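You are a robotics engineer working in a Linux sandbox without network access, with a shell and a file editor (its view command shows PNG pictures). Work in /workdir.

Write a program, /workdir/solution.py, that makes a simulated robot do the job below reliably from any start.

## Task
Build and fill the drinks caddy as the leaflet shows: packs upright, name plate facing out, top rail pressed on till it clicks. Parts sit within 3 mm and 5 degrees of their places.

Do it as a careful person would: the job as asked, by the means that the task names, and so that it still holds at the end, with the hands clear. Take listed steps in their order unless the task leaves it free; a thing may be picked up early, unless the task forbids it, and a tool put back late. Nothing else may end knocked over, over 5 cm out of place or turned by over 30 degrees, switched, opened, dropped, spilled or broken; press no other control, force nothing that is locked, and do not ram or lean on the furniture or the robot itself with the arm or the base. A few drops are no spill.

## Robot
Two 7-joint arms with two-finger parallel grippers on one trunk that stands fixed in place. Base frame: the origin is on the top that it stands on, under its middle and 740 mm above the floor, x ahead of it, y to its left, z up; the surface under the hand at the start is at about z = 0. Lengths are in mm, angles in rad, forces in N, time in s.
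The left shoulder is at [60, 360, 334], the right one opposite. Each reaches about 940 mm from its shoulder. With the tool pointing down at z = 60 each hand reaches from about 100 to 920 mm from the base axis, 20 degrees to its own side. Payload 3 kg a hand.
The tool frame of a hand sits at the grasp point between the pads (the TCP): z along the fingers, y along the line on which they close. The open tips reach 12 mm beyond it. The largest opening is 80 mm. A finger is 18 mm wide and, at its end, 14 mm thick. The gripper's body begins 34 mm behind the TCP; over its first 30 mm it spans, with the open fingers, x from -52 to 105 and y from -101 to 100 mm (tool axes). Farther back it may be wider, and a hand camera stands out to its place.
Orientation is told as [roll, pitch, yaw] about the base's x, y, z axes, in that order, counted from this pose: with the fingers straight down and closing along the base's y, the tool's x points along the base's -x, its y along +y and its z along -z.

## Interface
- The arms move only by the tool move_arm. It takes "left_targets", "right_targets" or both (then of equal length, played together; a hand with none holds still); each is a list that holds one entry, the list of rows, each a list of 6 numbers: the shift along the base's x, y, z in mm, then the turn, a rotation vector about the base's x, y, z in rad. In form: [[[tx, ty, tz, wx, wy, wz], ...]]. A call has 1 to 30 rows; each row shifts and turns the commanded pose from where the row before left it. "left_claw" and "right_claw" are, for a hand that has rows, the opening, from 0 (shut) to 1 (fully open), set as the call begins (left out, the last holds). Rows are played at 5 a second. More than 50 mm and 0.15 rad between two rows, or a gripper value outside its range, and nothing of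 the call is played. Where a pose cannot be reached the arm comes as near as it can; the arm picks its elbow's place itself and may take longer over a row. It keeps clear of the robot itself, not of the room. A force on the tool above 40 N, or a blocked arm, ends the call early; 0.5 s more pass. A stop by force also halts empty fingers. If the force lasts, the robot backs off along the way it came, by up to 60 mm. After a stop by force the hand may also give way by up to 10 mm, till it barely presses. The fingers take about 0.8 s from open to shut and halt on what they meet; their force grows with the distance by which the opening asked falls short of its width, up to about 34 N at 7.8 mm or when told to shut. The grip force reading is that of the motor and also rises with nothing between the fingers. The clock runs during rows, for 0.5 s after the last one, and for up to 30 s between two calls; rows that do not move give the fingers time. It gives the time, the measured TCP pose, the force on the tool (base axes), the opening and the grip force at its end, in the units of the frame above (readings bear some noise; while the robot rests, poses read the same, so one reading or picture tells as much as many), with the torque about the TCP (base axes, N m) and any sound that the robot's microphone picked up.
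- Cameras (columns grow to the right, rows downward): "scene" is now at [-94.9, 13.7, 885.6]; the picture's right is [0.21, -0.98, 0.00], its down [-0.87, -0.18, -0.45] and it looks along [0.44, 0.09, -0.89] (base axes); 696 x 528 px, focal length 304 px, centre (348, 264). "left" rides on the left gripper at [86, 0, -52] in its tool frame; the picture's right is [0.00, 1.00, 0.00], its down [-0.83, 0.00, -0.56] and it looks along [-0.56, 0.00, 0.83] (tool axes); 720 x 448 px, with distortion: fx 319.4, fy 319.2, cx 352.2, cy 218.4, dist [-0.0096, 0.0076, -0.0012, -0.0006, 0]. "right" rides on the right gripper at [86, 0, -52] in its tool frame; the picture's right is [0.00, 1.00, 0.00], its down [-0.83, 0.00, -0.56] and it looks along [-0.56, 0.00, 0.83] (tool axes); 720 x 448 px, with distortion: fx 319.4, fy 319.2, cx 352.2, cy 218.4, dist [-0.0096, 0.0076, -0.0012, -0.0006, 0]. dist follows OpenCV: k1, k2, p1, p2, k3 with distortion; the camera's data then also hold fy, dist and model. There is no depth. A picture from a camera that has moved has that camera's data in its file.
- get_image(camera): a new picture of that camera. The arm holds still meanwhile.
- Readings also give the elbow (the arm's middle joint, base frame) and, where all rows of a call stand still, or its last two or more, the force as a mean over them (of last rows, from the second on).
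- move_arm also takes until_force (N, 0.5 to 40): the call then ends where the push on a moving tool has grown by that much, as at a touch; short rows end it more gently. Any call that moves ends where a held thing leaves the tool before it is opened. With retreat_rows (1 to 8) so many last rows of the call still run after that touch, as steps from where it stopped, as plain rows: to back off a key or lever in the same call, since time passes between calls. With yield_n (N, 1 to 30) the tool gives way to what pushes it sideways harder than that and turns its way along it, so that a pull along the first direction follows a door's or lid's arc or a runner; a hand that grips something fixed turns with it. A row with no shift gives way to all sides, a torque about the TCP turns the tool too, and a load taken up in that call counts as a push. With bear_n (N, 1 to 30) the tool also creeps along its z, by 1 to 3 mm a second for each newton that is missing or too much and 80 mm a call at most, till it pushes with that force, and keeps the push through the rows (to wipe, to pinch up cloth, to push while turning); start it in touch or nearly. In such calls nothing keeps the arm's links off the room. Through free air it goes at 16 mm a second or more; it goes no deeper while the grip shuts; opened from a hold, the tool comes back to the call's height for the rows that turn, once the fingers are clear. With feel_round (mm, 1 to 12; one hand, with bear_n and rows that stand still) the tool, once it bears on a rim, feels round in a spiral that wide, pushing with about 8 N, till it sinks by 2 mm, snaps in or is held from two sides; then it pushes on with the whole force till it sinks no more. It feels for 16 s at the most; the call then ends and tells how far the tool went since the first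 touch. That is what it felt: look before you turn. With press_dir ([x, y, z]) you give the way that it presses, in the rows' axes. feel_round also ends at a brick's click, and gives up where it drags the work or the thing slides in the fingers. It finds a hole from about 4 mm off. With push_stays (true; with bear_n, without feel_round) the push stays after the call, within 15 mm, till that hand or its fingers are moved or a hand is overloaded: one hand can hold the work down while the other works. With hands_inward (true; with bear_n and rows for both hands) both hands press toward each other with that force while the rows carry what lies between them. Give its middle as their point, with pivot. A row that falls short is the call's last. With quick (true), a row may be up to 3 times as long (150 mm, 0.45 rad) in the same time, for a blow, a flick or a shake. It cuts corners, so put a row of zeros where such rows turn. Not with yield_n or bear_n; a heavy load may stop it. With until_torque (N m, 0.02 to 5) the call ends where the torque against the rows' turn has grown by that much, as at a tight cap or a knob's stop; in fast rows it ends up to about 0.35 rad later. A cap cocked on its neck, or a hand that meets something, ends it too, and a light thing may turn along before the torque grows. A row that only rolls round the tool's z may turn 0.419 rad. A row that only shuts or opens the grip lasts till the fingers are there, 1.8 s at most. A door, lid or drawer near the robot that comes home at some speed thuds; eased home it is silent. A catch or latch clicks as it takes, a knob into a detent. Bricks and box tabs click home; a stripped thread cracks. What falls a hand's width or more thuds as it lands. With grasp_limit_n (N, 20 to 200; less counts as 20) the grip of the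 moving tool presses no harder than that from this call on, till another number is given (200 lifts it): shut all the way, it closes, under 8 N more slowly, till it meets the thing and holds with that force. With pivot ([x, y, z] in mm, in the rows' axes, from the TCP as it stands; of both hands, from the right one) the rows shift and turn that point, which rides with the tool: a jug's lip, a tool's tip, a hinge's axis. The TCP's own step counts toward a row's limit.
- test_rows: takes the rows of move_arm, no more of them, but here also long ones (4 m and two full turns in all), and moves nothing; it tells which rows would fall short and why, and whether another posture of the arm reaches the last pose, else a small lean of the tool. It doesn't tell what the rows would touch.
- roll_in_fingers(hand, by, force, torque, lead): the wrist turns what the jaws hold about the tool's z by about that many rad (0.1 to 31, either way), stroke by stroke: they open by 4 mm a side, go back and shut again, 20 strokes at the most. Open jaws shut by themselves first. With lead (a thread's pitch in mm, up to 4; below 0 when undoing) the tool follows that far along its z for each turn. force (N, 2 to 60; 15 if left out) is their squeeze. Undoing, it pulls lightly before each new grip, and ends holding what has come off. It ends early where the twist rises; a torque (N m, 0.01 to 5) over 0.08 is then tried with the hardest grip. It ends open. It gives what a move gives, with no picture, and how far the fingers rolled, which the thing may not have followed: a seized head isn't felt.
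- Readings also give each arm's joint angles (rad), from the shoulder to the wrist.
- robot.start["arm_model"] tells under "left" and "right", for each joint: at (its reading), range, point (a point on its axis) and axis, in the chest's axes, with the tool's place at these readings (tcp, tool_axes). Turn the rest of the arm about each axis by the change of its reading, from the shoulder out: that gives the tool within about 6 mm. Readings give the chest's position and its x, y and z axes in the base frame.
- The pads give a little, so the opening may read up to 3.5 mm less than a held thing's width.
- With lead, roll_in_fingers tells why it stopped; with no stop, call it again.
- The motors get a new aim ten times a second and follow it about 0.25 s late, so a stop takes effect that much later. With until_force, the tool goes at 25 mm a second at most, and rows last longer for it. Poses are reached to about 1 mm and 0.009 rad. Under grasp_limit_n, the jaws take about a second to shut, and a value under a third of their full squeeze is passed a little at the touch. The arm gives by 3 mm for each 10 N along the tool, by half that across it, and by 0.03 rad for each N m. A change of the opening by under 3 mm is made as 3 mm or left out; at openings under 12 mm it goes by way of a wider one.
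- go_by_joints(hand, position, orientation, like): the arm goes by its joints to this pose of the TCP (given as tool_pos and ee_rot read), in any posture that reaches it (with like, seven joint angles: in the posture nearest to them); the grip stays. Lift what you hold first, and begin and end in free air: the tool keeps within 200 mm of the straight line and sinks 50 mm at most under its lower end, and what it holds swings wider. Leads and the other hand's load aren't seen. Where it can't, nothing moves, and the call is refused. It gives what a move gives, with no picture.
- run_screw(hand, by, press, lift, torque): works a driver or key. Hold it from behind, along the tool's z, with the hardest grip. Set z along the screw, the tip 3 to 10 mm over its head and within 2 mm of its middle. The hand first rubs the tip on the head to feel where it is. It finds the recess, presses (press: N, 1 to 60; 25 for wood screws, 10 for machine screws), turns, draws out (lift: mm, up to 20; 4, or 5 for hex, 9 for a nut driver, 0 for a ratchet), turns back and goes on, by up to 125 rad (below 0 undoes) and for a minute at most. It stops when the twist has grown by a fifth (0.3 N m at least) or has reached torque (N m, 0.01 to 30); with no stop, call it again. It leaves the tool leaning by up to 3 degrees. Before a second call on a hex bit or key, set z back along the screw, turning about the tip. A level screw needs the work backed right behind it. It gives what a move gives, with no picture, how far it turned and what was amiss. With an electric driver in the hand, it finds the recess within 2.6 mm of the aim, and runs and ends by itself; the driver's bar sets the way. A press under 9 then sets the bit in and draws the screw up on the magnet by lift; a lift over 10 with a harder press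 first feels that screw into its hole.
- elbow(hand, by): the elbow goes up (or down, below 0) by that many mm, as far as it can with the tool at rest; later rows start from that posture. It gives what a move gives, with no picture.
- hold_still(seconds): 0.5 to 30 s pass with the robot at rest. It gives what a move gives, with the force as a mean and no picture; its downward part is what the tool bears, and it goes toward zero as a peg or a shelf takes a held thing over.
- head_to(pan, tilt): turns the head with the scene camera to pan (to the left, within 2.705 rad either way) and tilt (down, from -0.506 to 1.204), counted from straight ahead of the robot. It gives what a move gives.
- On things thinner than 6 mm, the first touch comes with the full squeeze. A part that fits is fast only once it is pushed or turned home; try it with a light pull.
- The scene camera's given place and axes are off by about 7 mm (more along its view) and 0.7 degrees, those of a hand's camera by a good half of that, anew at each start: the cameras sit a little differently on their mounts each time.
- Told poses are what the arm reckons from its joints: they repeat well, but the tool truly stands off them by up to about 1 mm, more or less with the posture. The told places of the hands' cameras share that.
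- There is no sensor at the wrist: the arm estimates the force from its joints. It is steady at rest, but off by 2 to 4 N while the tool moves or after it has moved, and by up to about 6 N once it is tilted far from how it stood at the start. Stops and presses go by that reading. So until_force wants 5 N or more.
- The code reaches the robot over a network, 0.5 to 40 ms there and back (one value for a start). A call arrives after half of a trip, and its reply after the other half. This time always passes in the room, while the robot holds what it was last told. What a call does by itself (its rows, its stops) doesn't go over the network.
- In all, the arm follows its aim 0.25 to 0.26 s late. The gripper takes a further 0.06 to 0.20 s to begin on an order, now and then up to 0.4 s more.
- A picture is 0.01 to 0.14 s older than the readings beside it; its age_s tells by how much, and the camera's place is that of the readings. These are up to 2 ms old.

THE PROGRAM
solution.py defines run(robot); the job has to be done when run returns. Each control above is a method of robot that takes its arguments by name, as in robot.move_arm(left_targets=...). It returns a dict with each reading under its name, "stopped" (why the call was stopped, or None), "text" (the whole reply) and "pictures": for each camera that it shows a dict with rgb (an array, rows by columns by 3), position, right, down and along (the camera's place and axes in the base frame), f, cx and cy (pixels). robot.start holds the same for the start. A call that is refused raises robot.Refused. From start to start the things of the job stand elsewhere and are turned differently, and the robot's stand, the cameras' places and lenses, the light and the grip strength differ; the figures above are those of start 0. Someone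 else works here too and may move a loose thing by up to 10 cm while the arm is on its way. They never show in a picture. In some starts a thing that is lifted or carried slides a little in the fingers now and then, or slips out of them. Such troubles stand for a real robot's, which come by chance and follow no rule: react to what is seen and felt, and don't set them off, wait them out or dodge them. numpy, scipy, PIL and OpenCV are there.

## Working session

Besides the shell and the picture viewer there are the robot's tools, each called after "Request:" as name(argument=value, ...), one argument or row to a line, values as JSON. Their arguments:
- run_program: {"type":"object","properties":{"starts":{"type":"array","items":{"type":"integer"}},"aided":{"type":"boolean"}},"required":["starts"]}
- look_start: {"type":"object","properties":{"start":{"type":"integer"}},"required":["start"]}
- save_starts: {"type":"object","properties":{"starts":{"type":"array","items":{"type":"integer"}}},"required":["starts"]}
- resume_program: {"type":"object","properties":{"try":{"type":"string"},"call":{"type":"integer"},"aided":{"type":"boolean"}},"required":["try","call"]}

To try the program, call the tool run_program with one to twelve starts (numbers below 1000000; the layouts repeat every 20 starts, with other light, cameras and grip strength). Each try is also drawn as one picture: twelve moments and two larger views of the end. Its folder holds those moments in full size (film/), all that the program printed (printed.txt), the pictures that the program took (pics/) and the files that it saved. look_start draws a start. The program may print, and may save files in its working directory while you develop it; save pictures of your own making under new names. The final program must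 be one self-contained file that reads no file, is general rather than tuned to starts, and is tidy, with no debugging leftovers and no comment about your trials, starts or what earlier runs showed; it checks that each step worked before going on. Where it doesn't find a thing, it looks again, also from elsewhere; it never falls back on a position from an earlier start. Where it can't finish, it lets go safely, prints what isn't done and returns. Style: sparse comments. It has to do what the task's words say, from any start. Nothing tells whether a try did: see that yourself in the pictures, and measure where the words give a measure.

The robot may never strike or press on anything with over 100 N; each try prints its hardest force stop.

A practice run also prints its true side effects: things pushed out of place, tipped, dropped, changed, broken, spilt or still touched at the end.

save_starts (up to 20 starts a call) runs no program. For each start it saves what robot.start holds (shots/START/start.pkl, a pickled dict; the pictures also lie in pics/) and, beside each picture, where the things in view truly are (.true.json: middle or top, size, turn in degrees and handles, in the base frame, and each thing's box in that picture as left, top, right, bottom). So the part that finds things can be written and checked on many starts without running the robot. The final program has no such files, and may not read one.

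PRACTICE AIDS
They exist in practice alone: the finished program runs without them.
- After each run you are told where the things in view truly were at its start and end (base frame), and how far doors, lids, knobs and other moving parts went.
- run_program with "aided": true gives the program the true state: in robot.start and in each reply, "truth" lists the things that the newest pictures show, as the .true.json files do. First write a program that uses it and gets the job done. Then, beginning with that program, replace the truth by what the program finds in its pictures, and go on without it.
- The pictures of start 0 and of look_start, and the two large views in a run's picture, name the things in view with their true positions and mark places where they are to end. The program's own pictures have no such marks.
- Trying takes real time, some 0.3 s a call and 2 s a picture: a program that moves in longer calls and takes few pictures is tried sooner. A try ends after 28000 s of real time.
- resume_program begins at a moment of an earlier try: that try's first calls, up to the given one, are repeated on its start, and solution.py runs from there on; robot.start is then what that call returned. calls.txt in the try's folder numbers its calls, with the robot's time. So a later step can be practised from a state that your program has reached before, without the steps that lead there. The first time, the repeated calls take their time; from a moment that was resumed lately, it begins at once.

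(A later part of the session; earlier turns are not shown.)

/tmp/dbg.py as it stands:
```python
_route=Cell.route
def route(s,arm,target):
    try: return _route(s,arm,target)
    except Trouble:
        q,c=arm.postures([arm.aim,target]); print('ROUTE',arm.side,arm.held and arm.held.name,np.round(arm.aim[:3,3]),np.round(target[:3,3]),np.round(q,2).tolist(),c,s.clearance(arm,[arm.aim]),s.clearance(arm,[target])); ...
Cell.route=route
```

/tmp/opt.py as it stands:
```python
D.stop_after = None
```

```bash
cd /workdir && cat dev/dbg.py dev/md.sh dev/mk.sh dev/dr.sh dev/r.sh dev/fake.py dev/dry0.py dev/dry.py
```

```text
# ======== debugging wrapper
import json, time, pickle, base64, zlib, traceback, io
np.set_printoptions(precision=2, suppress=True, linewidth=200)
class D:
    calls = 0; t = 0; pics = 0; truth = {}; t0 = time.time(); n = 0; depth = 0; stop_after = None; state = None; overlays = True; troubles = 0; max_troubles = 10
_log = open('log.txt', 'w')
def log(*a):
    print('[%d %.0fs r%.0f]' % (D.calls, D.t, time.time() - D.t0), *a, file=_log, flush=True)
def P(T): return np.r_[T[:3, 3], np.degrees(Rotation.from_matrix(T[:3, :3]).as_euler('xyz'))].round(1) if T is not None else None
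def G(A, B):
    g = gap(A, B); return np.r_[g[:3], np.degrees(g[3:])].round(2)
_print = print
def print(*a, **k):
    if 'file' not in k:
        log('PRINT', *a); D.troubles += 1
        if D.troubles > D.max_troubles: D.max_troubles = 1e9; raise RuntimeError('too many troubles')
    _print(*a, **k)
class Spy:
    def __init__(s, r): s._r = r; s.start = r.start; s.Refused = r.Refused
    def __getattr__(s, name):
        f = getattr(s._r, name)
        def g(*a, **k):
            rep = f(*a, **k); D.calls += 1; D.t = rep.get('time_s', D.t)
            if name == 'get_image':
                D.pics += 1; tr = rep.get('truth')
                if tr: D.truth = tr if isinstance(tr, list) else tr['things']
            else:
                h = 'left' if 'left_targets' in k or k.get('hand') == 'left' else 'right'
                rows = k.get(h + '_targets', [[]])[0]
                extra = [l for l in rep['text'].split('\n') if not l.startswith(('left_', 'right_', 'time_s', 'chest', 'head pan', 'truth', 'stopped in', 'left joints', 'right joints'))]
                log('   ', name, h[0], len(rows), {a: (round(b, 2) if isinstance(b, float) else b) for a, b in k.items() if 'targets' not in a}, 'p', rep[h + '_tool_pos'], 'F', rep[h + '_force'], 'w', rep[h + '_width'], 'gf', rep[h + '_finger_force'], 'STOP %s' % rep['stopped'].replace('the force on the tool changed by as much as was asked', 'touch').split('; the commanded')[0][8:] if rep['stopped'] else '', ' | '.join(extra)[:300])
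            return rep
        return g
def _draw(v, items, screens=()):
    sc = 1.5; im = (255 * (v.rgb / 255) ** 0.8).astype(np.uint8); im = cv2.resize(im, None, fx=sc, fy=sc, interpolation=cv2.INTER_CUBIC)
    for shape, T in items:
        E = Edges(v, shape, T, 4, screens)
        if not E.count: continue
        off, r = E.match(1.5); ed = shape.outline(apply(inv(T), v.camera[:3, 3]))
        for k, o, rr in zip(E.index, off, r):
            uv = (v.project(apply(T, ed[k, :6].reshape(2, 3))) + .5) * sc - .5
            col = (0, 255, 0) if abs(o) < 0.7 and rr > .3 else (255, 255, 0) if abs(o) < 1.5 and rr > .3 else (255, 0, 0)
            m = uv.mean(0); uv = m + (uv - m) * 0.5
            cv2.line(im, tuple((uv[0] * 16).astype(int)), tuple((uv[1] * 16).astype(int)), col, 1, cv2.LINE_AA, 4)
    return np.ascontiguousarray(im[::-1, ::-1])
def overlay(tag, v, items, screens=()):
    if D.overlays: cv2.imwrite('o%03d_%s.jpg' % (getattr(v, 'pic', 0), tag.replace(' ', '')), _draw(v, items, screens)[..., ::-1], [1, 85])
def nearest(thing, T=None):
    T = thing.T if T is None else T
    if not D.truth: return ''
    c = apply(T, (thing.shape.lo + thing.shape.hi) / 2); t = min(D.truth, key=lambda t: norm(c - t['centre']))
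    return 'truth %s %s d=%s yaw %s tilt %s' % (t['name'], t['centre'], (c - t['centre']).round(1), t.get('yaw'), t.get('tilt'))
SHAPES = {k: v for k, v in list(globals().items()) if isinstance(v, Shape)}
class Pk(pickle.Pickler):
    def persistent_id(s, o):
        if isinstance(o, Spy): return 'robot'
        if isinstance(o, Shape):
            for k, v in SHAPES.items():
                if v is o: return k
        if isinstance(o, View): return 'view'
    def reducer_override(s, o):
        if isinstance(o, type) and globals().get(o.__name__) is o and o.__name__ in ('Job', 'Arm', 'Thing', 'Shape', 'Grip'): return eval, (o.__name__,)
        return NotImplemented
class Unpk(pickle.Unpickler):
    def persistent_load(s, k): return s.robot if k == 'robot' else None if k == 'view' else SHAPES[k]
    def find_class(s, m, n): return (lambda name: globals()[name]) if n == 'eval' else super().find_class(m, n)
def dump(o, name):
    b = io.BytesIO(); Pk(b).dump(o); open(name, 'wb').write(b.getvalue())
def wrapm(cls, name):
    def deco(f):
        if hasattr(cls, name):
            orig = getattr(cls, name); setattr(cls, name, lambda s, *a, **k: f(orig, s, *a, **k))
    return deco
@wrapm(Arm, 'rows')
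def _(o, s, *a, **k):
    r = o(s, *a, **k); log('      lag', G(s.aim, s.T), 'q', s.q); return r
_views = {}
@wrapm(Arm, 'look')
def _(o, s):
    v = o(s); v.pic = D.pics; D.last = v
    _views[v.pic] = dict(side=s.side, mount=s.mount, mount_error=s.mount_error, width=s.width, doubt=s.doubt, held=s.held and s.held.name, grasp=s.grasp, call=D.calls, truth=D.truth,
        things=[(t.name, [k for k, x in SHAPES.items() if x is t.shape][0], t.T, t.home, t.lost) for t in D.job.things])
    return v
@wrapm(Job, 'spot')
def _(o, s, views, thing, *a, **k):
    before = thing.T; r = o(s, views, thing, *a, **k)
    log('spot', thing.name, 'pic', views[0].pic, r, 'sup %.2f' % support(views, s.looks_of(thing), thing.T, s.screens(thing)), P(thing.T), 'moved', G(before, thing.T), nearest(thing))
    overlay('spot_' + thing.name, views[0], [(s.looks_of(thing), thing.T)], s.screens(thing))
    return r
@wrapm(Job, 'feel_grasp')
def _(o, s, arm, view, *a, **k):
    before = arm.grasp; r = o(s, arm, view, *a, **k); T = view.tool @ inv(arm.grasp)
    log('grasp', arm.held.name, 'pic', view.pic, 'sup %.2f' % r, 'change in tool', G(inv(before), inv(arm.grasp)), 'at', P(T), nearest(arm.held, T))
    overlay('grasp_' + arm.held.name, view, [(arm.held.shape, T)])
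    return r
@wrapm(Job, 'take')
def _(o, s, thing, grip, *a, **k):
    log('TAKE', thing.name, grip.arm.side, P(thing.T), 'grasp', P(grip.grasp), 'w', grip.width, 'cost %.1f' % grip.cost, 'goal', P(grip.goal)); r = o(s, thing, grip, *a, **k); log('taken', r); return r
@wrapm(Job, 'let_go')
def _(o, s, arm, *a, **k):
    if arm.held: log('let go', arm.held.name, 'on base', P(inv(s.base.T) @ arm.T @ inv(arm.grasp)))
    return o(s, arm, *a, **k)
@wrapm(Job, 'align')
def _(o, s, arm, target, *a, **k):
    log('align from', G(arm.T, target)); r = o(s, arm, target, *a, **k); log('align to', G(arm.T, target)); return r
@wrapm(Job, 'creep')
def _(o, s, arm, *a, **k):
    r = o(s, arm, *a, **k); log('crept to', P(inv(s.base.T) @ arm.T @ inv(arm.grasp))); return r
@wrapm(Job, 'check')
def _(o, s, arm, thing, home):
    try: o(s, arm, thing, home)
    finally: log('CHECKED', thing.name, thing.home is not None, nearest(thing))
@wrapm(Job, 'hand_over')
def _(o, s, giver, *a, **k):
    log('HANDOVER from', giver.side, giver.held.name, P(giver.grasp)); return o(s, giver, *a, **k)
@wrapm(Job, 'close_on')
def _(o, s, thing, grip, away):
    log('close on', thing.name, grip.arm.side, P(thing.T), 'grasp', P(grip.grasp), nearest(thing))
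    if away is not EZ: overlay('pass_' + thing.name, D.last, [(thing.shape, thing.T)])
    r = o(s, thing, grip, away); log('closed', r, P(grip.arm.grasp)); return r
@wrapm(Job, 'inspect')
def _(o, s, arm):
    log('INSPECT', arm.held.name, P(arm.grasp)); r = o(s, arm); log('inspected', P(arm.grasp)); return r
@wrapm(Job, 'unfold')
def _(o, s, arm): log('UNFOLD', arm.q); o(s, arm); log('unfolded', arm.q)
@wrapm(Job, 'tamp')
def _(o, s, arm, thing, high): log('TAMP', thing.name, high); o(s, arm, thing, high)
@wrapm(Job, 'sits')
def _(o, s, views, thing, home):
    r = o(s, views, thing, home); log('sits', thing.name, r, 'pic', views[0].pic, 'lost', thing.lost, G(s.base.T @ home, thing.T)); overlay('sits_' + thing.name, views[0], [(thing.shape, thing.T)], s.screens(thing)); return r
@wrapm(Job, 'rock')
def _(o, s, arm, *a):
    r = o(s, arm, *a); log('ROCKED to', P(inv(s.base.T) @ arm.T @ inv(arm.grasp))); return r
@wrapm(Job, 'set_down')
def _(o, s, grip):
    log('SET DOWN', grip.arm.held.name, P(grip.goal)); return o(s, grip)
@wrapm(Job, 'find_again')
def _(o, s, thing):
    log('FIND AGAIN', thing.name, P(thing.T)); o(s, thing); log('found again', P(thing.T), nearest(thing)); overlay('again_' + thing.name, D.last, [(thing.shape, thing.T)], s.screens(thing))
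@wrapm(Job, 'go')
def _(o, s, arm, target, *a, **k):
    try: return o(s, arm, target, *a, **k)
    except Trouble: log('go failed', arm.side, P(target), 'at', P(arm.T), 'q', arm.q, 'planned', arm.postures([target])[0][0]); raise
@wrapm(Job, 'survey')
def _(o, s):
    o(s)
    for t in s.things: log('found', t.name, P(t.T))
    for a in s.arms.values(): log('mount', a.side, G(np.eye(4), a.mount_error))
@wrapm(Job, 'easiest')
def _(o, s, *a):
    D.n += 1; dump(s, 'state_%04d.pkl' % D.calls); dump(_views, 'views.pkl')
    if D.stop_after is not None and D.n > D.stop_after: raise Trouble('debug stop')
    r = o(s, *a); log('=== INSTALL', r[1].name); return r
@wrapm(Job, '__init__')
def _(o, s, robot):
    D.job = s
    if D.state:
        u = Unpk(io.BytesIO(zlib.decompress(base64.b64decode(D.state)))); u.robot = robot; old = u.load(); s.__dict__.update(old.__dict__)
        s.survey = lambda: None; todo = s.todo; s.steps = lambda: todo
        type(s).survey = lambda s: None; type(s).steps = lambda s: todo; del s.survey, s.steps
    else: o(s, robot)
_run = run
def run(robot):
    try: _run(Spy(robot))
    except Exception:
        log(traceback.format_exc()); _print(traceback.format_exc()[-600:])
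    dump(_views, 'views.pkl'); log('END')
#!/bin/bash
# md.sh [stop_after|None] [state.pkl] [extra.py]
cd /workdir
echo "D.stop_after = ${1:-None}" > /tmp/opt.py
if [ -n "$2" ] && [ "$2" != "-" ]; then python3 -c "
import base64,zlib,sys
print('D.state = %r' % base64.b64encode(zlib.compress(open('$2','rb').read())).decode())" >> /tmp/opt.py; fi
dev/mk.sh dev/dbg.py /tmp/opt.py $3
#!/bin/bash
cd /workdir; cat src/[a-y]_*.py "$@" > solution.py; python3 -m py_compile solution.py
#!/bin/bash
cd /workdir; export OMP_NUM_THREADS=1
echo "$@" | tr ' ' '\n' | xargs -P2 -I{} bash -c 'N="({},)" timeout 250 dev/r.sh dev/fake.py dev/dry0.py dev/dry.py > /tmp/dry_{}.txt 2>&1; cat /tmp/dry_{}.txt'
#!/bin/bash
cd /workdir; cat src/[a-y]_*.py dev/dv.py "$@" > /tmp/_r$$.py; python3 /tmp/_r$$.py; rm /tmp/_r$$.py
class FakeRobot:
    class Refused(Exception): pass
    def __init__(s,n):
        s.start=pickle.load(open(f'shots/{n}/start.pkl','rb')); s.state=dict(s.start); s.rows=0
        s.start['truth']=json.load(open(f'shots/{n}/pics/000_scene.true.json'))['things']
    def move_arm(s,**k):
        for h in ('left','right'):
            if h+'_targets' in k:
                T=pose(s.state[h+'_tool_pos'],Rotation.from_euler('xyz',s.state[h+'_ee_rot']).as_matrix()@DOWN)
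                for r in k[h+'_targets'][0]:
                    assert norm(np.array(r[:3]))<=50 and norm(np.array(r[3:]))<=.15,r
                    T=nudged(T,np.array(r)); s.rows+=1
                s.state[h+'_tool_pos']=T[:3,3]; s.state[h+'_ee_rot']=Rotation.from_matrix(T[:3,:3]@DOWN).as_euler('xyz')
        return s.state
    def get_image(s,camera): return s.start
class Dry(Job):
    def survey(s):
        n=s.n; T=json.load(open(f'shots/{n}/pics/000_scene.true.json'))['things']
        sh={'caddy':BASE,'long':SIDE,'thick':MIDDLE,'dark':DIVIDER,'name':PLATE}; nm={'long':'long side','thick':'middle wall','dark':'divider','name':'name plate'}
        for t in T:
            k=t['name'].split()[0]; c=t['centre']; yaw=np.radians(t['yaw'])
            if k=='caddy': s.base.T=flat(c[0],c[1],0,yaw); s.things.append(s.base)
            elif k in sh: s.things.append(Thing(nm[k],sh[k],flat(c[0],c[1],10,yaw+PI/2*(k=='dark'))))
            elif k in TINTS:
                if t['tilt']<10: R=rot(EZ*yaw)
                elif c[2]==23 and t['tilt']==90: R=rot(EZ*(yaw+PI/2*s.alt))@rot(EY*PI/2*s.flip)
                else: R=rot(EZ*yaw)@rot(EX*np.radians(t['tilt'])*(s.flip if t['tilt']>85 else 1))
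                s.things.append(Thing(k,PACK,pose(c-R@(0,0,41),R)))
        dy=-100*(n in (2,5,6,18))
        for x,y in ((226,-55),(272,-55),(318,-55),(226,-195),(272,-195)):
            if min(norm(d.T[:2,3]-(x,y+dy)) for d in s.loose(DIVIDER))>30: s.things.append(Thing('divider',DIVIDER,flat(x,y+dy,10,PI/2)))
        m=s.loose(MIDDLE)[0]
        for k in (70,135):
            U=m.T@flat(0,-k*np.sign(m.T[0,1]),0)
            if min(norm(d.T[:2,3]-U[:2,3]) for d in s.loose(SIDE))>30: s.things.append(Thing('long side',SIDE,U))
        m=s.loose(MIDDLE)[0]; s.things.append(Thing('top rail',RAIL,m.T@flat(0,70*np.sign(m.T[0,1]),0)))
        dy=-100*(n in (2,5,6,18)); s.leaflet.T=leaning(492,180+dy); s.things.append(s.leaflet); s.outlines=s.trays()
        for k,spots in (('orange',[(457,-92),(460,-20),(410,50),(520,-420)]),('coffee',[(463,-125),(500,-380),(450,-400)]),('mint',[(420,-23),(410,50),(520,-420)]),('cocoa',[(396,-165),(500,-380),(450,-400)]),('chai',[(380,-89),(420,-100),(460,-20),(410,50),(520,-420)]),('malt',[(446,-17),(420,40),(500,-380),(450,-400)])):
            if k not in [t.name for t in s.things]:
                for x,y in spots:
                    U=flat(x,y+dy,10,-PI/2)
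                    if not overlaps(PACK,U,s.screens(),-1+1e-3): break
                s.things.append(Thing(k,PACK,U))
    def spot(s,*a): return True
    def feel_grasp(s,*a): return 1
    def hand_over(s,giver,goals):
        th=giver.held; Job.hand_over(s,giver,goals); s.log.append('<H%d,%d>'%(giver.meet,s.other(giver).postures([s.other(giver).T])[1][0]))
    def let_go(s,arm,*a):
        arm.meet=arm.postures([arm.T])[1][0]; Job.let_go(s,arm,*a)
    def close_on(s,thing,grip,away):
        s.robot.w=grip.width; return Job.close_on(s,thing,grip,away)
    def face_plate(s,*a): pass
    def press(s,arm,goal): arm.shift(-EZ*10)
    def check(s,arm,thing,home): thing.home,thing.T=home,s.base.T@home
    def take(s,thing,grip):
        r=Job.take(s,thing,grip); a=thing.T@grip.grasp
        s.log.append('%s%s(%.1f%s;c%.0f)'%(thing.name[:3],'' if grip.arm.side=='right' else '/L',np.arccos(-a[2,2]*.99999),',x%d'%grip.grasp[0,3] if abs(grip.grasp[0,3])>24 else '',grip.cost))
        return r
    def set_down(s,grip):
        s.log.append('>aside' if grip.goal[2,2]>.9 else '>lying'); Job.set_down(s,grip)
    def insert(s,arm,home,i):
        b=s.base.T@home@arm.grasp; s.log.append('>%.1f;%d '%(np.arccos(-b[2,2]*.99999),arm.postures([b])[1][0])); Job.insert(s,arm,home,i)
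class FR(FakeRobot):
    def move_arm(s,**k):
        for h in ('left','right'):
            if h+'_claw' in k: s.state[h+'_width']=k[h+'_claw']*80 or s.w-1
        return FakeRobot.move_arm(s,**k)
Arm.look=lambda s:None

snap=lambda views,shape,T,*a,**k:T
fit=lambda views,shape,T,*a,**k:T
support=lambda *a,**k:1

_route=Job.route
def route(s,arm,target):
    try: return _route(s,arm,target)
    except Trouble:
        poses,q=s.waypoints(arm,[arm.aim,target])
        print('NO WAY',arm.side,arm.held and arm.held.name,arm.aim[:3,3],arm.aim[:3,2],'->',target[:3,3],target[:3,2],'q',q[:2],'room',s.clearance(arm,poses).round(0)[:14]); raise
Job.route=route
_p=print
def print(*a,**k):
    _p(*a,**k)
    if 'no grip' in str(a) or 'could not' in str(a) or 'cannot' in str(a): raise KeyError(str(a))
for n in eval(os.environ.get('N','range(20)')):
    t0=time.time(); r=FR(n); j=Dry(r); j.n=n; j.log=[]; j.alt=0; j.flip=int(os.environ.get('F',1))
    try: j.work(); j.finish()
    except (Trouble,KeyError) as e: _p('FAIL')
    _p(n,'rows',r.rows,'%.0fs'%(time.time()-t0),''.join(j.log),flush=True)
```

```bash
cd /workdir && time dev/dr.sh 0 3 7 9 16 17 19 4 2>&1 | cut -c1-700
```

```text
Still running in the background as job /tmp/bash_jobs.1000/9867dd6e2c90 (pid 7012).
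```

```bash
cat /tmp/bash_jobs.1000/9867dd6e2c90/stdout /tmp/bash_jobs.1000/9867dd6e2c90/stderr; cat /tmp/bash_jobs.1000/9867dd6e2c90/rc; ps aux --sort=-%cpu | head -8; for i in 0 3 7 9 16 17 19 4; do echo "-- $i"; cut -c1-600 /tmp/dry_$i.txt; done
```

```text
0 rows 1861 100s nam(0.8,x32;c6)>0.8;1 lon/L(0.2,x-28;c4)>0.2;0 lon/L(0.8;c3)>0.8;0 mid/L(0.2;c2)>0.2;0 div/L(0.4;c3)>0.4;0 div(0.4;c3)>0.4;0 div(0.4;c2)>0.4;0 div(0.2;c1)>0.2;0 div(0.2;c3)>0.2;0 ber(0.4;c6)<H0,0>>0.4;0 cof/L(0.2;c0)>0.2;0 cha/L(0.2;c1)>0.2;0 mal/L(0.2;c1)>0.2;0 ora/L(0.4;c2)>0.4;0 coc/L(0.4;c1)>0.4;0 lem(0.2;c6)<H0,0>>0.2;0 min/L(0.2;c1)>0.2;0 top/L(0.2;c0)>0.2;0 
3 rows 2080 194s ber/L(0.0;c0)>asidenam(0.8,x32;c8)>0.8;1 lon/L(0.2,x-28;c3)>0.2;0 lon/L(0.6;c2)>0.6;0 mid/L(0.2;c2)>0.2;0 div(0.4;c3)>0.4;0 div(0.2;c1)>0.2;0 div(0.2;c3)>0.2;0 cha(0.2;c0)>asidediv/L(0.2;c2)>0.2;0 div/L(0.2;c2)>0.2;0 ber/L(0.2;c1)>0.2;0 cha/L(0.2;c0)>0.2;0 mal/L(0.2;c1)>0.2;0 coc/L(0.0;c1)>asidecof/L(0.2;c0)>0.2;0 ora/L(0.4;c2)>0.4;0 coc/L(0.2;c2)>0.2;1 lem(0.4;c7)<H0,0>>0.2;0 min/L(0.2;c1)>0.2;0 top/L(0.2;c0)>0.2;0 
7 rows 2274 173s nam(0.8,x32;c7)>0.8;2 lon/L(0.2,x-28;c4)>0.2;1 lon/L(0.6;c2)>0.6;0 mid/L(0.2,x-28;c3)>0.2;0 div(0.4;c3)>0.4;0 div(0.2;c1)>0.2;0 div(0.2;c3)>0.2;0 cha(0.2;c0)>asidediv/L(0.4;c4)>0.4;1 min(0.0;c1)>asidediv/L(0.4;c6)>0.4;0 ber(0.4;c9)<H0,0>>0.8;0 cof(0.2;c6)<H0,0>>0.4;0 cha(0.2;c2)>0.2;1 mal(0.0;c1)>0.0;0 ora/L(0.8;c6)>0.8;0 coc/L(0.6;c2)>0.6;0 lem/L(0.4;c10)<H0,0>>0.8;1 min(0.0;c2)>0.0;1 top/L(0.4;c2)>0.4;0 
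16 rows 1825 59s cha/L(0.0;c0)>asidenam/L(0.2,x-32;c9)>0.2;1 lon/L(0.2,x-28;c3)>0.2;0 lon/L(0.6;c2)>0.6;0 mid/L(0.2;c2)>0.2;0 div/L(0.4;c2)>0.4;0 div/L(0.2;c2)>0.2;0 div/L(0.2;c3)>0.2;1 div(0.4;c3)>0.4;0 div(0.4;c2)>0.4;0 mal/L(0.4;c3)>0.4;0 cha/L(0.4;c1)>0.4;0 cof/L(0.2;c0)>0.2;0 ber/L(0.2;c1)>0.2;0 min/L(0.4;c3)>0.4;1 lem/L(0.0;c7)<H1,0>>0.8;0 coc(0.4;c1)>0.4;0 ora(0.2;c1)>0.2;0 top/L(0.4;c2)>0.4;0 
9 rows 2002 179s coc/L(0.0;c0)>asidenam(0.4;c3)>0.4;0 lon/L(0.2,x-28;c4)>0.2;0 lon/L(0.6;c3)>0.6;0 mid/L(0.2;c2)>0.2;0 div/L(0.2;c2)>0.2;0 div(0.2;c3)>0.2;0 div(0.4;c2)>0.4;0 cha(0.2;c1)>asidediv/L(0.4;c4)>0.4;0 div/L(0.2;c3)>0.2;0 mal/L(0.4;c1)>0.4;0 cof/L(0.2;c0)>0.2;0 ber/L(0.2;c1)>0.2;0 ora/L(0.2;c0)>0.2;0 min/L(0.6;c2)>0.6;0 lem/L(0.4;c7)<H0,0>>0.6;0 coc(0.2;c0)>0.2;0 cha(0.2;c1)>asidecha(0.0;c1)>0.0;0 top/L(0.2;c1)>0.2;0 
17 rows 1860 177s coc/L(0.0;c0)>asidenam(0.4;c2)>0.4;0 lon/L(0.2,x-28;c4)>0.2;0 lon/L(0.6;c3)>0.6;0 mid/L(0.2;c2)>0.2;0 div/L(0.2;c2)>0.2;0 div(0.2;c3)>0.2;0 div(0.4;c2)>0.4;0 cha(0.2;c0)>asidediv/L(0.4;c3)>0.4;0 div/L(0.2;c2)>0.2;0 mal/L(0.4;c1)>0.4;0 cha/L(0.2;c0)>0.2;0 cof/L(0.2;c0)>0.2;0 ber/L(0.2;c1)>0.2;0 min/L(0.4;c2)>0.4;0 lem(0.4;c7)<H0,0>>0.2;0 coc/L(0.2;c0)>0.2;0 ora/L(0.2;c1)>0.2;0 top/L(0.2;c0)>0.2;0 
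19 rows 2063 166s ber(0.2;c0)>asidenam(0.4;c2)>0.4;0 lon/L(0.6;c3)>0.6;0 lon/L(0.2;c2)>0.2;0 mid/L(0.2;c2)>0.2;0 div(0.4;c3)>0.4;0 div(0.4;c2)>0.4;0 div(0.2;c3)>0.2;0 min(0.0;c0)>asidediv(0.2;c1)>0.2;0 div(0.2;c1)>0.2;0 mal/L(0.4;c3)>0.4;0 cof/L(0.2;c0)>0.2;0 ber/L(0.2;c1)>0.2;0 ora/L(0.2;c0)>asidecha/L(0.4;c1)>0.4;0 min/L(0.2;c1)>0.2;0 lem(0.2;c6)<H0,0>>0.2;0 coc/L(0.2;c0)>0.2;0 ora/L(0.2;c1)>0.2;0 top/L(0.2;c0)>0.2;0 
4 rows 2123 193s coc/L(0.0;c0)>asidecof/L(0.2;c0)>asidenam(0.4;c2)>0.4;0 lon/L(0.6;c3)>0.6;0 lon/L(0.2;c1)>0.2;0 mid/L(0.2;c1)>0.2;0 div(0.4;c3)>0.4;0 div(0.4;c3)>0.4;1 div(0.2;c1)>0.2;0 cha(0.2;c1)>asidediv/L(0.4;c5)>0.4;1 div/L(0.0;c1)>0.0;0 mal/L(0.4;c1)>0.4;0 cha/L(0.2;c0)>0.2;0 cof/L(0.2;c0)>0.2;0 lem/L(0.2;c0)>asideber/L(0.2;c1)>0.2;0 min/L(0.4;c1)>0.4;0 lem/L(0.2;c0)>0.2;0 coc/L(0.2;c0)>0.2;0 ora/L(0.0;c1)>0.0;0 top/L(0.2;c0)>0.2;0 

real	11m45.387s
user	19m26.873s
sys	1m4.653s
0
USER       PID %CPU %MEM    VSZ   RSS TTY      STAT START   TIME COMMAND
root      2570  0.3  0.0      0     0 ?        I    19:26   0:57 [kdamond.0]
root         1  0.3  0.3  67516 14148 ?        S<Ll 18:15   1:01 /process_api --firecracker-init --addr 0.0.0.0:2024 --max-ws-buffer-size 32768 --block-local-connections --log-vsock-port 5002 --control-vsock-port 5001 --listen-vsock-port 2024 --tcp-readiness-only --auth-required
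root        15  0.0  0.0      0     0 ?        I    18:15   0:02 [rcu_preempt]
root        43  0.0  0.0      0     0 ?        SN   18:15   0:01 [khugepaged]
root      6715  0.0  0.0      0     0 ?        I    23:29   0:00 [kworker/0:0-virtio_vsock]
-- 0
0 rows 1861 100s nam(0.8,x32;c6)>0.8;1 lon/L(0.2,x-28;c4)>0.2;0 lon/L(0.8;c3)>0.8;0 mid/L(0.2;c2)>0.2;0 div/L(0.4;c3)>0.4;0 div(0.4;c3)>0.4;0 div(0.4;c2)>0.4;0 div(0.2;c1)>0.2;0 div(0.2;c3)>0.2;0 ber(0.4;c6)<H0,0>>0.4;0 cof/L(0.2;c0)>0.2;0 cha/L(0.2;c1)>0.2;0 mal/L(0.2;c1)>0.2;0 ora/L(0.4;c2)>0.4;0 coc/L(0.4;c1)>0.4;0 lem(0.2;c6)<H0,0>>0.2;0 min/L(0.2;c1)>0.2;0 top/L(0.2;c0)>0.2;0 
-- 3
3 rows 2080 194s ber/L(0.0;c0)>asidenam(0.8,x32;c8)>0.8;1 lon/L(0.2,x-28;c3)>0.2;0 lon/L(0.6;c2)>0.6;0 mid/L(0.2;c2)>0.2;0 div(0.4;c3)>0.4;0 div(0.2;c1)>0.2;0 div(0.2;c3)>0.2;0 cha(0.2;c0)>asidediv/L(0.2;c2)>0.2;0 div/L(0.2;c2)>0.2;0 ber/L(0.2;c1)>0.2;0 cha/L(0.2;c0)>0.2;0 mal/L(0.2;c1)>0.2;0 coc/L(0.0;c1)>asidecof/L(0.2;c0)>0.2;0 ora/L(0.4;c2)>0.4;0 coc/L(0.2;c2)>0.2;1 lem(0.4;c7)<H0,0>>0.2;0 min/L(0.2;c1)>0.2;0 top/L(0.2;c0)>0.2;0 
-- 7
7 rows 2274 173s nam(0.8,x32;c7)>0.8;2 lon/L(0.2,x-28;c4)>0.2;1 lon/L(0.6;c2)>0.6;0 mid/L(0.2,x-28;c3)>0.2;0 div(0.4;c3)>0.4;0 div(0.2;c1)>0.2;0 div(0.2;c3)>0.2;0 cha(0.2;c0)>asidediv/L(0.4;c4)>0.4;1 min(0.0;c1)>asidediv/L(0.4;c6)>0.4;0 ber(0.4;c9)<H0,0>>0.8;0 cof(0.2;c6)<H0,0>>0.4;0 cha(0.2;c2)>0.2;1 mal(0.0;c1)>0.0;0 ora/L(0.8;c6)>0.8;0 coc/L(0.6;c2)>0.6;0 lem/L(0.4;c10)<H0,0>>0.8;1 min(0.0;c2)>0.0;1 top/L(0.4;c2)>0.4;0 
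-- 9
9 rows 2002 179s coc/L(0.0;c0)>asidenam(0.4;c3)>0.4;0 lon/L(0.2,x-28;c4)>0.2;0 lon/L(0.6;c3)>0.6;0 mid/L(0.2;c2)>0.2;0 div/L(0.2;c2)>0.2;0 div(0.2;c3)>0.2;0 div(0.4;c2)>0.4;0 cha(0.2;c1)>asidediv/L(0.4;c4)>0.4;0 div/L(0.2;c3)>0.2;0 mal/L(0.4;c1)>0.4;0 cof/L(0.2;c0)>0.2;0 ber/L(0.2;c1)>0.2;0 ora/L(0.2;c0)>0.2;0 min/L(0.6;c2)>0.6;0 lem/L(0.4;c7)<H0,0>>0.6;0 coc(0.2;c0)>0.2;0 cha(0.2;c1)>asidecha(0.0;c1)>0.0;0 top/L(0.2;c1)>0.2;0 
-- 16
16 rows 1825 59s cha/L(0.0;c0)>asidenam/L(0.2,x-32;c9)>0.2;1 lon/L(0.2,x-28;c3)>0.2;0 lon/L(0.6;c2)>0.6;0 mid/L(0.2;c2)>0.2;0 div/L(0.4;c2)>0.4;0 div/L(0.2;c2)>0.2;0 div/L(0.2;c3)>0.2;1 div(0.4;c3)>0.4;0 div(0.4;c2)>0.4;0 mal/L(0.4;c3)>0.4;0 cha/L(0.4;c1)>0.4;0 cof/L(0.2;c0)>0.2;0 ber/L(0.2;c1)>0.2;0 min/L(0.4;c3)>0.4;1 lem/L(0.0;c7)<H1,0>>0.8;0 coc(0.4;c1)>0.4;0 ora(0.2;c1)>0.2;0 top/L(0.4;c2)>0.4;0 
-- 17
17 rows 1860 177s coc/L(0.0;c0)>asidenam(0.4;c2)>0.4;0 lon/L(0.2,x-28;c4)>0.2;0 lon/L(0.6;c3)>0.6;0 mid/L(0.2;c2)>0.2;0 div/L(0.2;c2)>0.2;0 div(0.2;c3)>0.2;0 div(0.4;c2)>0.4;0 cha(0.2;c0)>asidediv/L(0.4;c3)>0.4;0 div/L(0.2;c2)>0.2;0 mal/L(0.4;c1)>0.4;0 cha/L(0.2;c0)>0.2;0 cof/L(0.2;c0)>0.2;0 ber/L(0.2;c1)>0.2;0 min/L(0.4;c2)>0.4;0 lem(0.4;c7)<H0,0>>0.2;0 coc/L(0.2;c0)>0.2;0 ora/L(0.2;c1)>0.2;0 top/L(0.2;c0)>0.2;0 
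-- 19
19 rows 2063 166s ber(0.2;c0)>asidenam(0.4;c2)>0.4;0 lon/L(0.6;c3)>0.6;0 lon/L(0.2;c2)>0.2;0 mid/L(0.2;c2)>0.2;0 div(0.4;c3)>0.4;0 div(0.4;c2)>0.4;0 div(0.2;c3)>0.2;0 min(0.0;c0)>asidediv(0.2;c1)>0.2;0 div(0.2;c1)>0.2;0 mal/L(0.4;c3)>0.4;0 cof/L(0.2;c0)>0.2;0 ber/L(0.2;c1)>0.2;0 ora/L(0.2;c0)>asidecha/L(0.4;c1)>0.4;0 min/L(0.2;c1)>0.2;0 lem(0.2;c6)<H0,0>>0.2;0 coc/L(0.2;c0)>0.2;0 ora/L(0.2;c1)>0.2;0 top/L(0.2;c0)>0.2;0 
-- 4
4 rows 2123 193s coc/L(0.0;c0)>asidecof/L(0.2;c0)>asidenam(0.4;c2)>0.4;0 lon/L(0.6;c3)>0.6;0 lon/L(0.2;c1)>0.2;0 mid/L(0.2;c1)>0.2;0 div(0.4;c3)>0.4;0 div(0.4;c3)>0.4;1 div(0.2;c1)>0.2;0 cha(0.2;c1)>asidediv/L(0.4;c5)>0.4;1 div/L(0.0;c1)>0.0;0 mal/L(0.4;c1)>0.4;0 cha/L(0.2;c0)>0.2;0 cof/L(0.2;c0)>0.2;0 lem/L(0.2;c0)>asideber/L(0.2;c1)>0.2;0 min/L(0.4;c1)>0.4;0 lem/L(0.2;c0)>0.2;0 coc/L(0.2;c0)>0.2;0 ora/L(0.0;c1)>0.0;0 top/L(0.2;c0)>0.2;0 
```

```bash
cd /workdir && dev/md.sh None && rm -rf /tmp/src_018 && cp -r src /tmp/src_018
```

```text
(no output)
```

Request:
run_program(
  starts=[40,43,45,47,49,53],
  aided=true,
)

```text
start 40: the program ran to its end; ended at 891 s after 395 calls; force stops 0; side effects: none; picture: runs/018_start40/film.png
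truly, at the start (base frame, mm): caddy base middle [294.0, 171.0, 9.0], turned -90.0 degrees; long side middle [228.0, 467.0, 37.0], turned -87.0 degrees; long side middle [293.0, 470.0, 37.0], turned -87.0 degrees; thick middle wall middle [363.0, 474.0, 44.0], turned -87.0 degrees; dark divider middle [226.0, -55.0, 33.0], turned 0.0 degrees; dark divider middle [226.0, -195.0, 33.0], turned 0.0 degrees; dark divider middle [272.0, -55.0, 33.0], turned 0.0 degrees; dark divider middle [272.0, -195.0, 33.0], turned 0.0 degrees; dark divider middle [318.0, -55.0, 33.0], turned 0.0 degrees; name plate middle [318.0, -195.0, 27.0], turned -90.0 degrees; orange drink pack middle [377.0, -160.0, 51.0], turned -152.0 degrees; cocoa drink pack middle [447.0, 41.0, 41.0], turned -169.0 degrees; lemon drink pack middle [529.0, -315.0, 23.0], turned 56.0 degrees; mint drink pack middle [364.0, -71.0, 51.0], turned -89.0 degrees; berry drink pack middle [402.0, -327.0, 23.0], turned 105.0 degrees; coffee drink pack middle [463.0, -125.0, 51.0], turned 5.0 degrees
truly, at the end (base frame, mm): caddy base middle [294.0, 171.0, 9.0], turned -90.0 degrees; long side middle [335.0, 170.0, 37.0], turned 89.0 degrees; long side middle [253.0, 171.0, 37.0], turned 89.0 degrees; thick middle wall middle [293.0, 170.0, 44.0], turned 89.0 degrees; dark divider middle [292.0, 58.0, 41.0], turned -90.0 degrees; dark divider middle [294.0, 170.0, 41.0], turned -91.0 degrees; dark divider middle [294.0, 226.0, 41.0], turned -91.0 degrees; dark divider middle [293.0, 114.0, 41.0], turned -90.0 degrees; dark divider middle [295.0, 282.0, 41.0], turned -90.0 degrees; name plate middle [233.0, 171.0, 27.0], turned -91.0 degrees; orange drink pack middle [272.0, 254.0, 59.0], turned -91.0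 degrees; cocoa drink pack middle [271.0, 198.0, 59.0], turned 90.0 degrees; lemon drink pack middle [270.0, 141.0, 59.0], turned -90.0 degrees; mint drink pack middle [270.0, 86.0, 59.0], turned -91.0 degrees; berry drink pack middle [319.0, 254.0, 59.0], turned 90.0 degrees; coffee drink pack middle [315.0, 196.0, 59.0], turned -91.0 degrees

start 43: the program ran to its end; ended at 771 s after 372 calls; force stops 0; side effects: none; picture: runs/018_start43/film.png
truly, at the start (base frame, mm): caddy base middle [293.0, 180.0, 9.0], turned -90.0 degrees; long side middle [224.0, 488.0, 37.0], turned -85.0 degrees; long side middle [289.0, 494.0, 37.0], turned -85.0 degrees; thick middle wall middle [359.0, 500.0, 44.0], turned -85.0 degrees; dark divider middle [226.0, -55.0, 33.0], turned 0.0 degrees; dark divider middle [226.0, -195.0, 33.0], turned 0.0 degrees; dark divider middle [272.0, -55.0, 33.0], turned 0.0 degrees; dark divider middle [272.0, -195.0, 33.0], turned 0.0 degrees; dark divider middle [318.0, -55.0, 33.0], turned 0.0 degrees; name plate middle [318.0, -195.0, 27.0], turned -90.0 degrees; orange drink pack middle [411.0, 50.0, 41.0], turned -58.0 degrees; cocoa drink pack middle [380.0, -161.0, 51.0], turned -90.0 degrees; lemon drink pack middle [450.0, -324.0, 13.0], turned 175.0 degrees; mint drink pack middle [366.0, -33.0, 51.0], turned 162.0 degrees; berry drink pack middle [380.0, -233.0, 51.0], turned -90.0 degrees; coffee drink pack middle [432.0, -152.0, 51.0], turned -70.0 degrees
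truly, at the end (base frame, mm): caddy base middle [294.0, 180.0, 9.0], turned -90.0 degrees; long side middle [335.0, 181.0, 37.0], turned 90.0 degrees; long side middle [253.0, 181.0, 37.0], turned 90.0 degrees; thick middle wall middle [294.0, 180.0, 44.0], turned 90.0 degrees; dark divider middle [294.0, 125.0, 41.0], turned -90.0 degrees; dark divider middle [294.0, 181.0, 41.0], turned -90.0 degrees; dark divider middle [293.0, 237.0, 41.0], turned 91.0 degrees; dark divider middle [295.0, 69.0, 41.0], turned -90.0 degrees; dark divider middle [293.0, 293.0, 41.0], turned 91.0 degrees; name plate middle [233.0, 179.0, 27.0], turned -90.0 degrees; orange drink pack middle [411.0, 50.0, 41.0], turned -58.0 degrees; cocoa drink pack middle [381.0, -161.0, 51.0], turned -90.0 degrees; lemon drink pack middle [450.0, -324.0, 13.0], turned 175.0 degrees; mint drink pack middle [366.0, -33.0, 51.0], turned 162.0 degrees; berry drink pack middle [316.0, 265.0, 59.0], turned 91.0 degrees; coffee drink pack middle [433.0, -152.0, 51.0], turned -70.0 degrees
long side: it may have slid in the fingers
divider: it may have slid in the fingers
berry: it may have slid in the fingers
chai: the right hand fell short
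chai: the right hand fell short
chai: the right hand fell short
chai: the right hand fell short
chai: the right hand fell short
chai: the right hand fell short
chai: the right hand fell short
    ~~~~^^^^^^^^^^^^
  File "solution.py", line 1888, in run
    job.work()
    ~~~~~~~~^^
  File "solution.py", line 1668, in work
    self.install(thing, task[2])
    ~~~~~~~~~~~~^^^^^^^^^^^^^^^^
  File "solution.py", line 1690, in install
    print("%s: %s" % (thing.name, trouble))
    ~~~~~^^^^^^^^^^^^^^^^^^^^^^^^^^^^^^^^^^
  File "solution.py", line 1909, in print
    if D.troubles > D.max_troubles: D.max_troubles = 1e9; raise RuntimeError('too many troubles')
                                                          ^^^^^^^^^^^^^^^^^^^^^^^^^^^^^^^^^^^^^^^
RuntimeError: too many troubles

start 45: the program ran to its end; ended at 293 s after 101 calls; force stops 0; side effects: caddy plate is still touched; picture: runs/018_start45/film.png
truly, at the start (base frame, mm): caddy base middle [232.0, 89.0, 9.0], turned -157.0 degrees; long side middle [228.0, 383.0, 37.0], turned -86.0 degrees; long side middle [292.0, 387.0, 37.0], turned -86.0 degrees; thick middle wall middle [362.0, 392.0, 44.0], turned -86.0 degrees; dark divider middle [225.0, -158.0, 33.0], turned -3.0 degrees; dark divider middle [217.0, -298.0, 33.0], turned -3.0 degrees; dark divider middle [271.0, -161.0, 33.0], turned -3.0 degrees; dark divider middle [263.0, -300.0, 33.0], turned -3.0 degrees; dark divider middle [317.0, -163.0, 33.0], turned -3.0 degrees; name plate middle [309.0, -303.0, 27.0], turned -93.0 degrees; orange drink pack middle [529.0, -169.0, 15.0], turned 113.0 degrees; cocoa drink pack middle [365.0, -304.0, 51.0], turned -80.0 degrees; lemon drink pack middle [519.0,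 -387.0, 13.0], turned 75.0 degrees; mint drink pack middle [365.0, -128.0, 51.0], turned -117.0 degrees; berry drink pack middle [354.0, -369.0, 51.0], turned 5.0 degrees; coffee drink pack middle [417.0, -169.0, 51.0], turned 88.0 degrees
truly, at the end (base frame, mm): caddy base middle [232.0, 89.0, 9.0], turned -157.0 degrees; long side middle [228.0, 383.0, 37.0], turned -86.0 degrees; long side middle [292.0, 387.0, 37.0], turned -86.0 degrees; thick middle wall middle [362.0, 392.0, 44.0], turned -86.0 degrees; dark divider middle [225.0, -158.0, 33.0], turned -3.0 degrees; dark divider middle [217.0, -298.0, 33.0], turned -3.0 degrees; dark divider middle [271.0, -161.0, 33.0], turned -3.0 degrees; dark divider middle [263.0, -300.0, 33.0], turned -3.0 degrees; dark divider middle [317.0, -163.0, 33.0], turned -3.0 degrees; name plate middle [362.0, -652.0, 279.0], turned 163.0 degrees; orange drink pack middle [529.0, -169.0, 15.0], turned 113.0 degrees; cocoa drink pack middle [569.0, -251.0, 41.0], turned 180.0 degrees; lemon drink pack middle [519.0, -387.0, 13.0], turned 75.0 degrees; mint drink pack middle [365.0, -128.0, 51.0], turned -117.0 degrees; berry drink pack middle [354.0, -369.0, 51.0], turned 5.0 degrees; coffee drink pack middle [417.0, -169.0, 51.0], turned 88.0 degrees
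name plate: the hands cannot meet
name plate: the hands cannot meet
name plate: the hands cannot meet
name plate: the hands cannot meet
name plate: the hands cannot meet
name plate: the hands cannot meet
name plate: the hands cannot meet
name plate: the hands cannot meet
Not finished: the name plate would not go in

start 47: the program ran to its end; ended at 986 s after 417 calls; force stops 0; side effects: none; picture: runs/018_start47/film.png
truly, at the start (base frame, mm): caddy base middle [242.0, 185.0, 9.0], turned -87.0 degrees; long side middle [234.0, 510.0, 37.0], turned -93.0 degrees; long side middle [299.0, 507.0, 37.0], turned -93.0 degrees; thick middle wall middle [369.0, 503.0, 44.0], turned -93.0 degrees; dark divider middle [219.0, -52.0, 33.0], turned 2.0 degrees; dark divider middle [223.0, -192.0, 33.0], turned 2.0 degrees; dark divider middle [265.0, -51.0, 33.0], turned 2.0 degrees; dark divider middle [269.0, -190.0, 33.0], turned 2.0 degrees; dark divider middle [311.0, -49.0, 33.0], turned 2.0 degrees; name plate middle [315.0, -189.0, 27.0], turned -88.0 degrees; orange drink pack middle [452.0, -86.0, 51.0], turned 150.0 degrees; cocoa drink pack middle [376.0, -153.0, 51.0], turned -88.0 degrees; lemon drink pack middle [531.0, -266.0, 13.0], turned 70.0 degrees; mint drink pack middle [351.0, -19.0, 51.0], turned -171.0 degrees; berry drink pack middle [410.0, -318.0, 13.0], turned 179.0 degrees; coffee drink pack middle [529.0, -122.0, 23.0], turned 21.0 degrees
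truly, at the end (base frame, mm): caddy base middle [241.0, 185.0, 9.0], turned -87.0 degrees; long side middle [282.0, 188.0, 37.0], turned 93.0 degrees; long side middle [200.0, 183.0, 37.0], turned 93.0 degrees; thick middle wall middle [242.0, 185.0, 44.0], turned 93.0 degrees; dark divider middle [245.0, 130.0, 41.0], turned -86.0 degrees; dark divider middle [242.0, 185.0, 41.0], turned -86.0 degrees; dark divider middle [238.0, 241.0, 41.0], turned 93.0 degrees; dark divider middle [249.0, 74.0, 41.0], turned -86.0 degrees; dark divider middle [235.0, 297.0, 41.0], turned 94.0 degrees; name plate middle [180.0, 181.0, 27.0], turned -87.0 degrees; orange drink pack middle [214.0, 268.0, 59.0], turned -87.0 degrees; cocoa drink pack middle [216.0, 211.0, 59.0], turned -86.0 degrees; lemon drink pack middle [219.0, 155.0, 59.0], turned -87.0 degrees; mint drink pack middle [224.0, 100.0, 59.0], turned 94.0 degrees; berry drink pack middle [259.0, 271.0, 59.0], turned 95.0 degrees; coffee drink pack middle [264.0, 215.0, 59.0], turned 95.0 degrees
berry: it does not sit in its place
berry: it may have slid in the fingers

start 49: the program ran to its end; ended at 460 s after 162 calls; force stops 0; side effects: caddy side0 is still touched; picture: runs/018_start49/film.png
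truly, at the start (base frame, mm): caddy base middle [322.0, 213.0, 9.0], turned -178.0 degrees; long side middle [224.0, 478.0, 37.0], turned -85.0 degrees; long side middle [288.0, 484.0, 37.0], turned -85.0 degrees; thick middle wall middle [358.0, 491.0, 44.0], turned -85.0 degrees; dark divider middle [226.0, -55.0, 33.0], turned 0.0 degrees; dark divider middle [226.0, -195.0, 33.0], turned 0.0 degrees; dark divider middle [272.0, -55.0, 33.0], turned 0.0 degrees; dark divider middle [272.0, -195.0, 33.0], turned 0.0 degrees; dark divider middle [318.0, -55.0, 33.0], turned 0.0 degrees; name plate middle [318.0, -195.0, 27.0], turned -90.0 degrees; orange drink pack middle [446.0, -89.0, 51.0], turned -90.0 degrees; cocoa drink pack middle [380.0, -161.0, 51.0], turned -90.0 degrees; lemon drink pack middle [533.0, -265.0, 13.0], turned 86.0 degrees; mint drink pack middle [362.0, -15.0, 51.0], turned -171.0 degrees; berry drink pack middle [380.0, -233.0, 51.0], turned -90.0 degrees; coffee drink pack middle [446.0, -161.0, 51.0], turned -90.0 degrees
truly, at the end (base frame, mm): caddy base middle [322.0, 213.0, 9.0], turned -178.0 degrees; long side middle [371.0, 654.0, 258.0], turned 17.0 degrees; long side middle [321.0, 253.0, 37.0], turned -178.0 degrees; thick middle wall middle [358.0, 491.0, 44.0], turned -85.0 degrees; dark divider middle [226.0, -55.0, 33.0], turned 0.0 degrees; dark divider middle [226.0, -195.0, 33.0], turned 0.0 degrees; dark divider middle [272.0, -55.0, 33.0], turned 0.0 degrees; dark divider middle [272.0, -195.0, 33.0], turned 0.0 degrees; dark divider middle [318.0, -55.0, 33.0], turned 0.0 degrees; name plate middle [319.0, 274.0, 27.0], turned -178.0 degrees; orange drink pack middle [446.0, -89.0, 51.0], turned -90.0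 degrees; cocoa drink pack middle [566.0, -349.0, 41.0], turned 180.0 degrees; lemon drink pack middle [533.0, -265.0, 13.0], turned 86.0 degrees; mint drink pack middle [362.0, -15.0, 51.0], turned -171.0 degrees; berry drink pack middle [380.0, -233.0, 51.0], turned -90.0 degrees; coffee drink pack middle [446.0, -161.0, 51.0], turned -90.0 degrees
long side: it may have slid in the fingers
long side: it may have slid in the fingers
long side: it may have slid in the fingers
long side: it may have slid in the fingers
long side: it may have slid in the fingers
long side: it may have slid in the fingers
long side: it may have slid in the fingers
long side: it may have slid in the fingers
Not finished: the long side would not go in

start 53: the program ran to its end; ended at 1403 s after 596 calls; force stops 0; side effects: none; picture: runs/018_start53/film.png
truly, at the start (base frame, mm): caddy base middle [293.0, 187.0, 9.0], turned 6.0 degrees; long side middle [230.0, 497.0, 37.0], turned -95.0 degrees; long side middle [294.0, 492.0, 37.0], turned -95.0 degrees; thick middle wall middle [364.0, 486.0, 44.0], turned -95.0 degrees; dark divider middle [226.0, -55.0, 33.0], turned 0.0 degrees; dark divider middle [226.0, -195.0, 33.0], turned 0.0 degrees; dark divider middle [272.0, -55.0, 33.0], turned 0.0 degrees; dark divider middle [272.0, -195.0, 33.0], turned 0.0 degrees; dark divider middle [318.0, -55.0, 33.0], turned 0.0 degrees; name plate middle [318.0, -195.0, 27.0], turned -90.0 degrees; orange drink pack middle [271.0, 74.0, 22.0], turned 12.0 degrees; cocoa drink pack middle [380.0, -141.0, 51.0], turned 176.0 degrees; lemon drink pack middle [446.0, -233.0, 51.0], turned -90.0 degrees; mint drink pack middle [407.0, 10.0, 51.0], turned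 92.0 degrees; berry drink pack middle [390.0, -247.0, 51.0], turned 43.0 degrees; coffee drink pack middle [375.0, -67.0, 51.0], turned 158.0 degrees
truly, at the end (base frame, mm): caddy base middle [293.0, 187.0, 9.0], turned 6.0 degrees; long side middle [289.0, 229.0, 37.0], turned -174.0 degrees; long side middle [298.0, 147.0, 37.0], turned -174.0 degrees; thick middle wall middle [293.0, 187.0, 44.0], turned -174.0 degrees; dark divider middle [293.0, 188.0, 41.0], turned 6.0 degrees; dark divider middle [349.0, 193.0, 41.0], turned -174.0 degrees; dark divider middle [182.0, 176.0, 41.0], turned -174.0 degrees; dark divider middle [404.0, 199.0, 41.0], turned 6.0 degrees; dark divider middle [237.0, 182.0, 41.0], turned 6.0 degrees; name plate middle [300.0, 127.0, 27.0], turned 6.0 degrees; orange drink pack middle [211.0, 156.0, 59.0], turned -174.0 degrees; cocoa drink pack middle [267.0, 162.0, 59.0], turned -174.0 degrees; lemon drink pack middle [323.0, 166.0, 59.0], turned 6.0 degrees; mint drink pack middle [379.0, 173.0, 59.0], turned -174.0 degrees; berry drink pack middle [207.0, 202.0, 59.0], turned -174.0 degrees; coffee drink pack middle [263.0, 208.0, 59.0], turned -175.0 degrees
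name plate: it stopped 13 mm above its place
name plate: it stopped 13 mm above its place
name plate: it stopped 12 mm above its place
name plate: it stopped 13 mm above its place
name plate: it stopped 12 mm above its place
orange: it may have slid in the fingers
```

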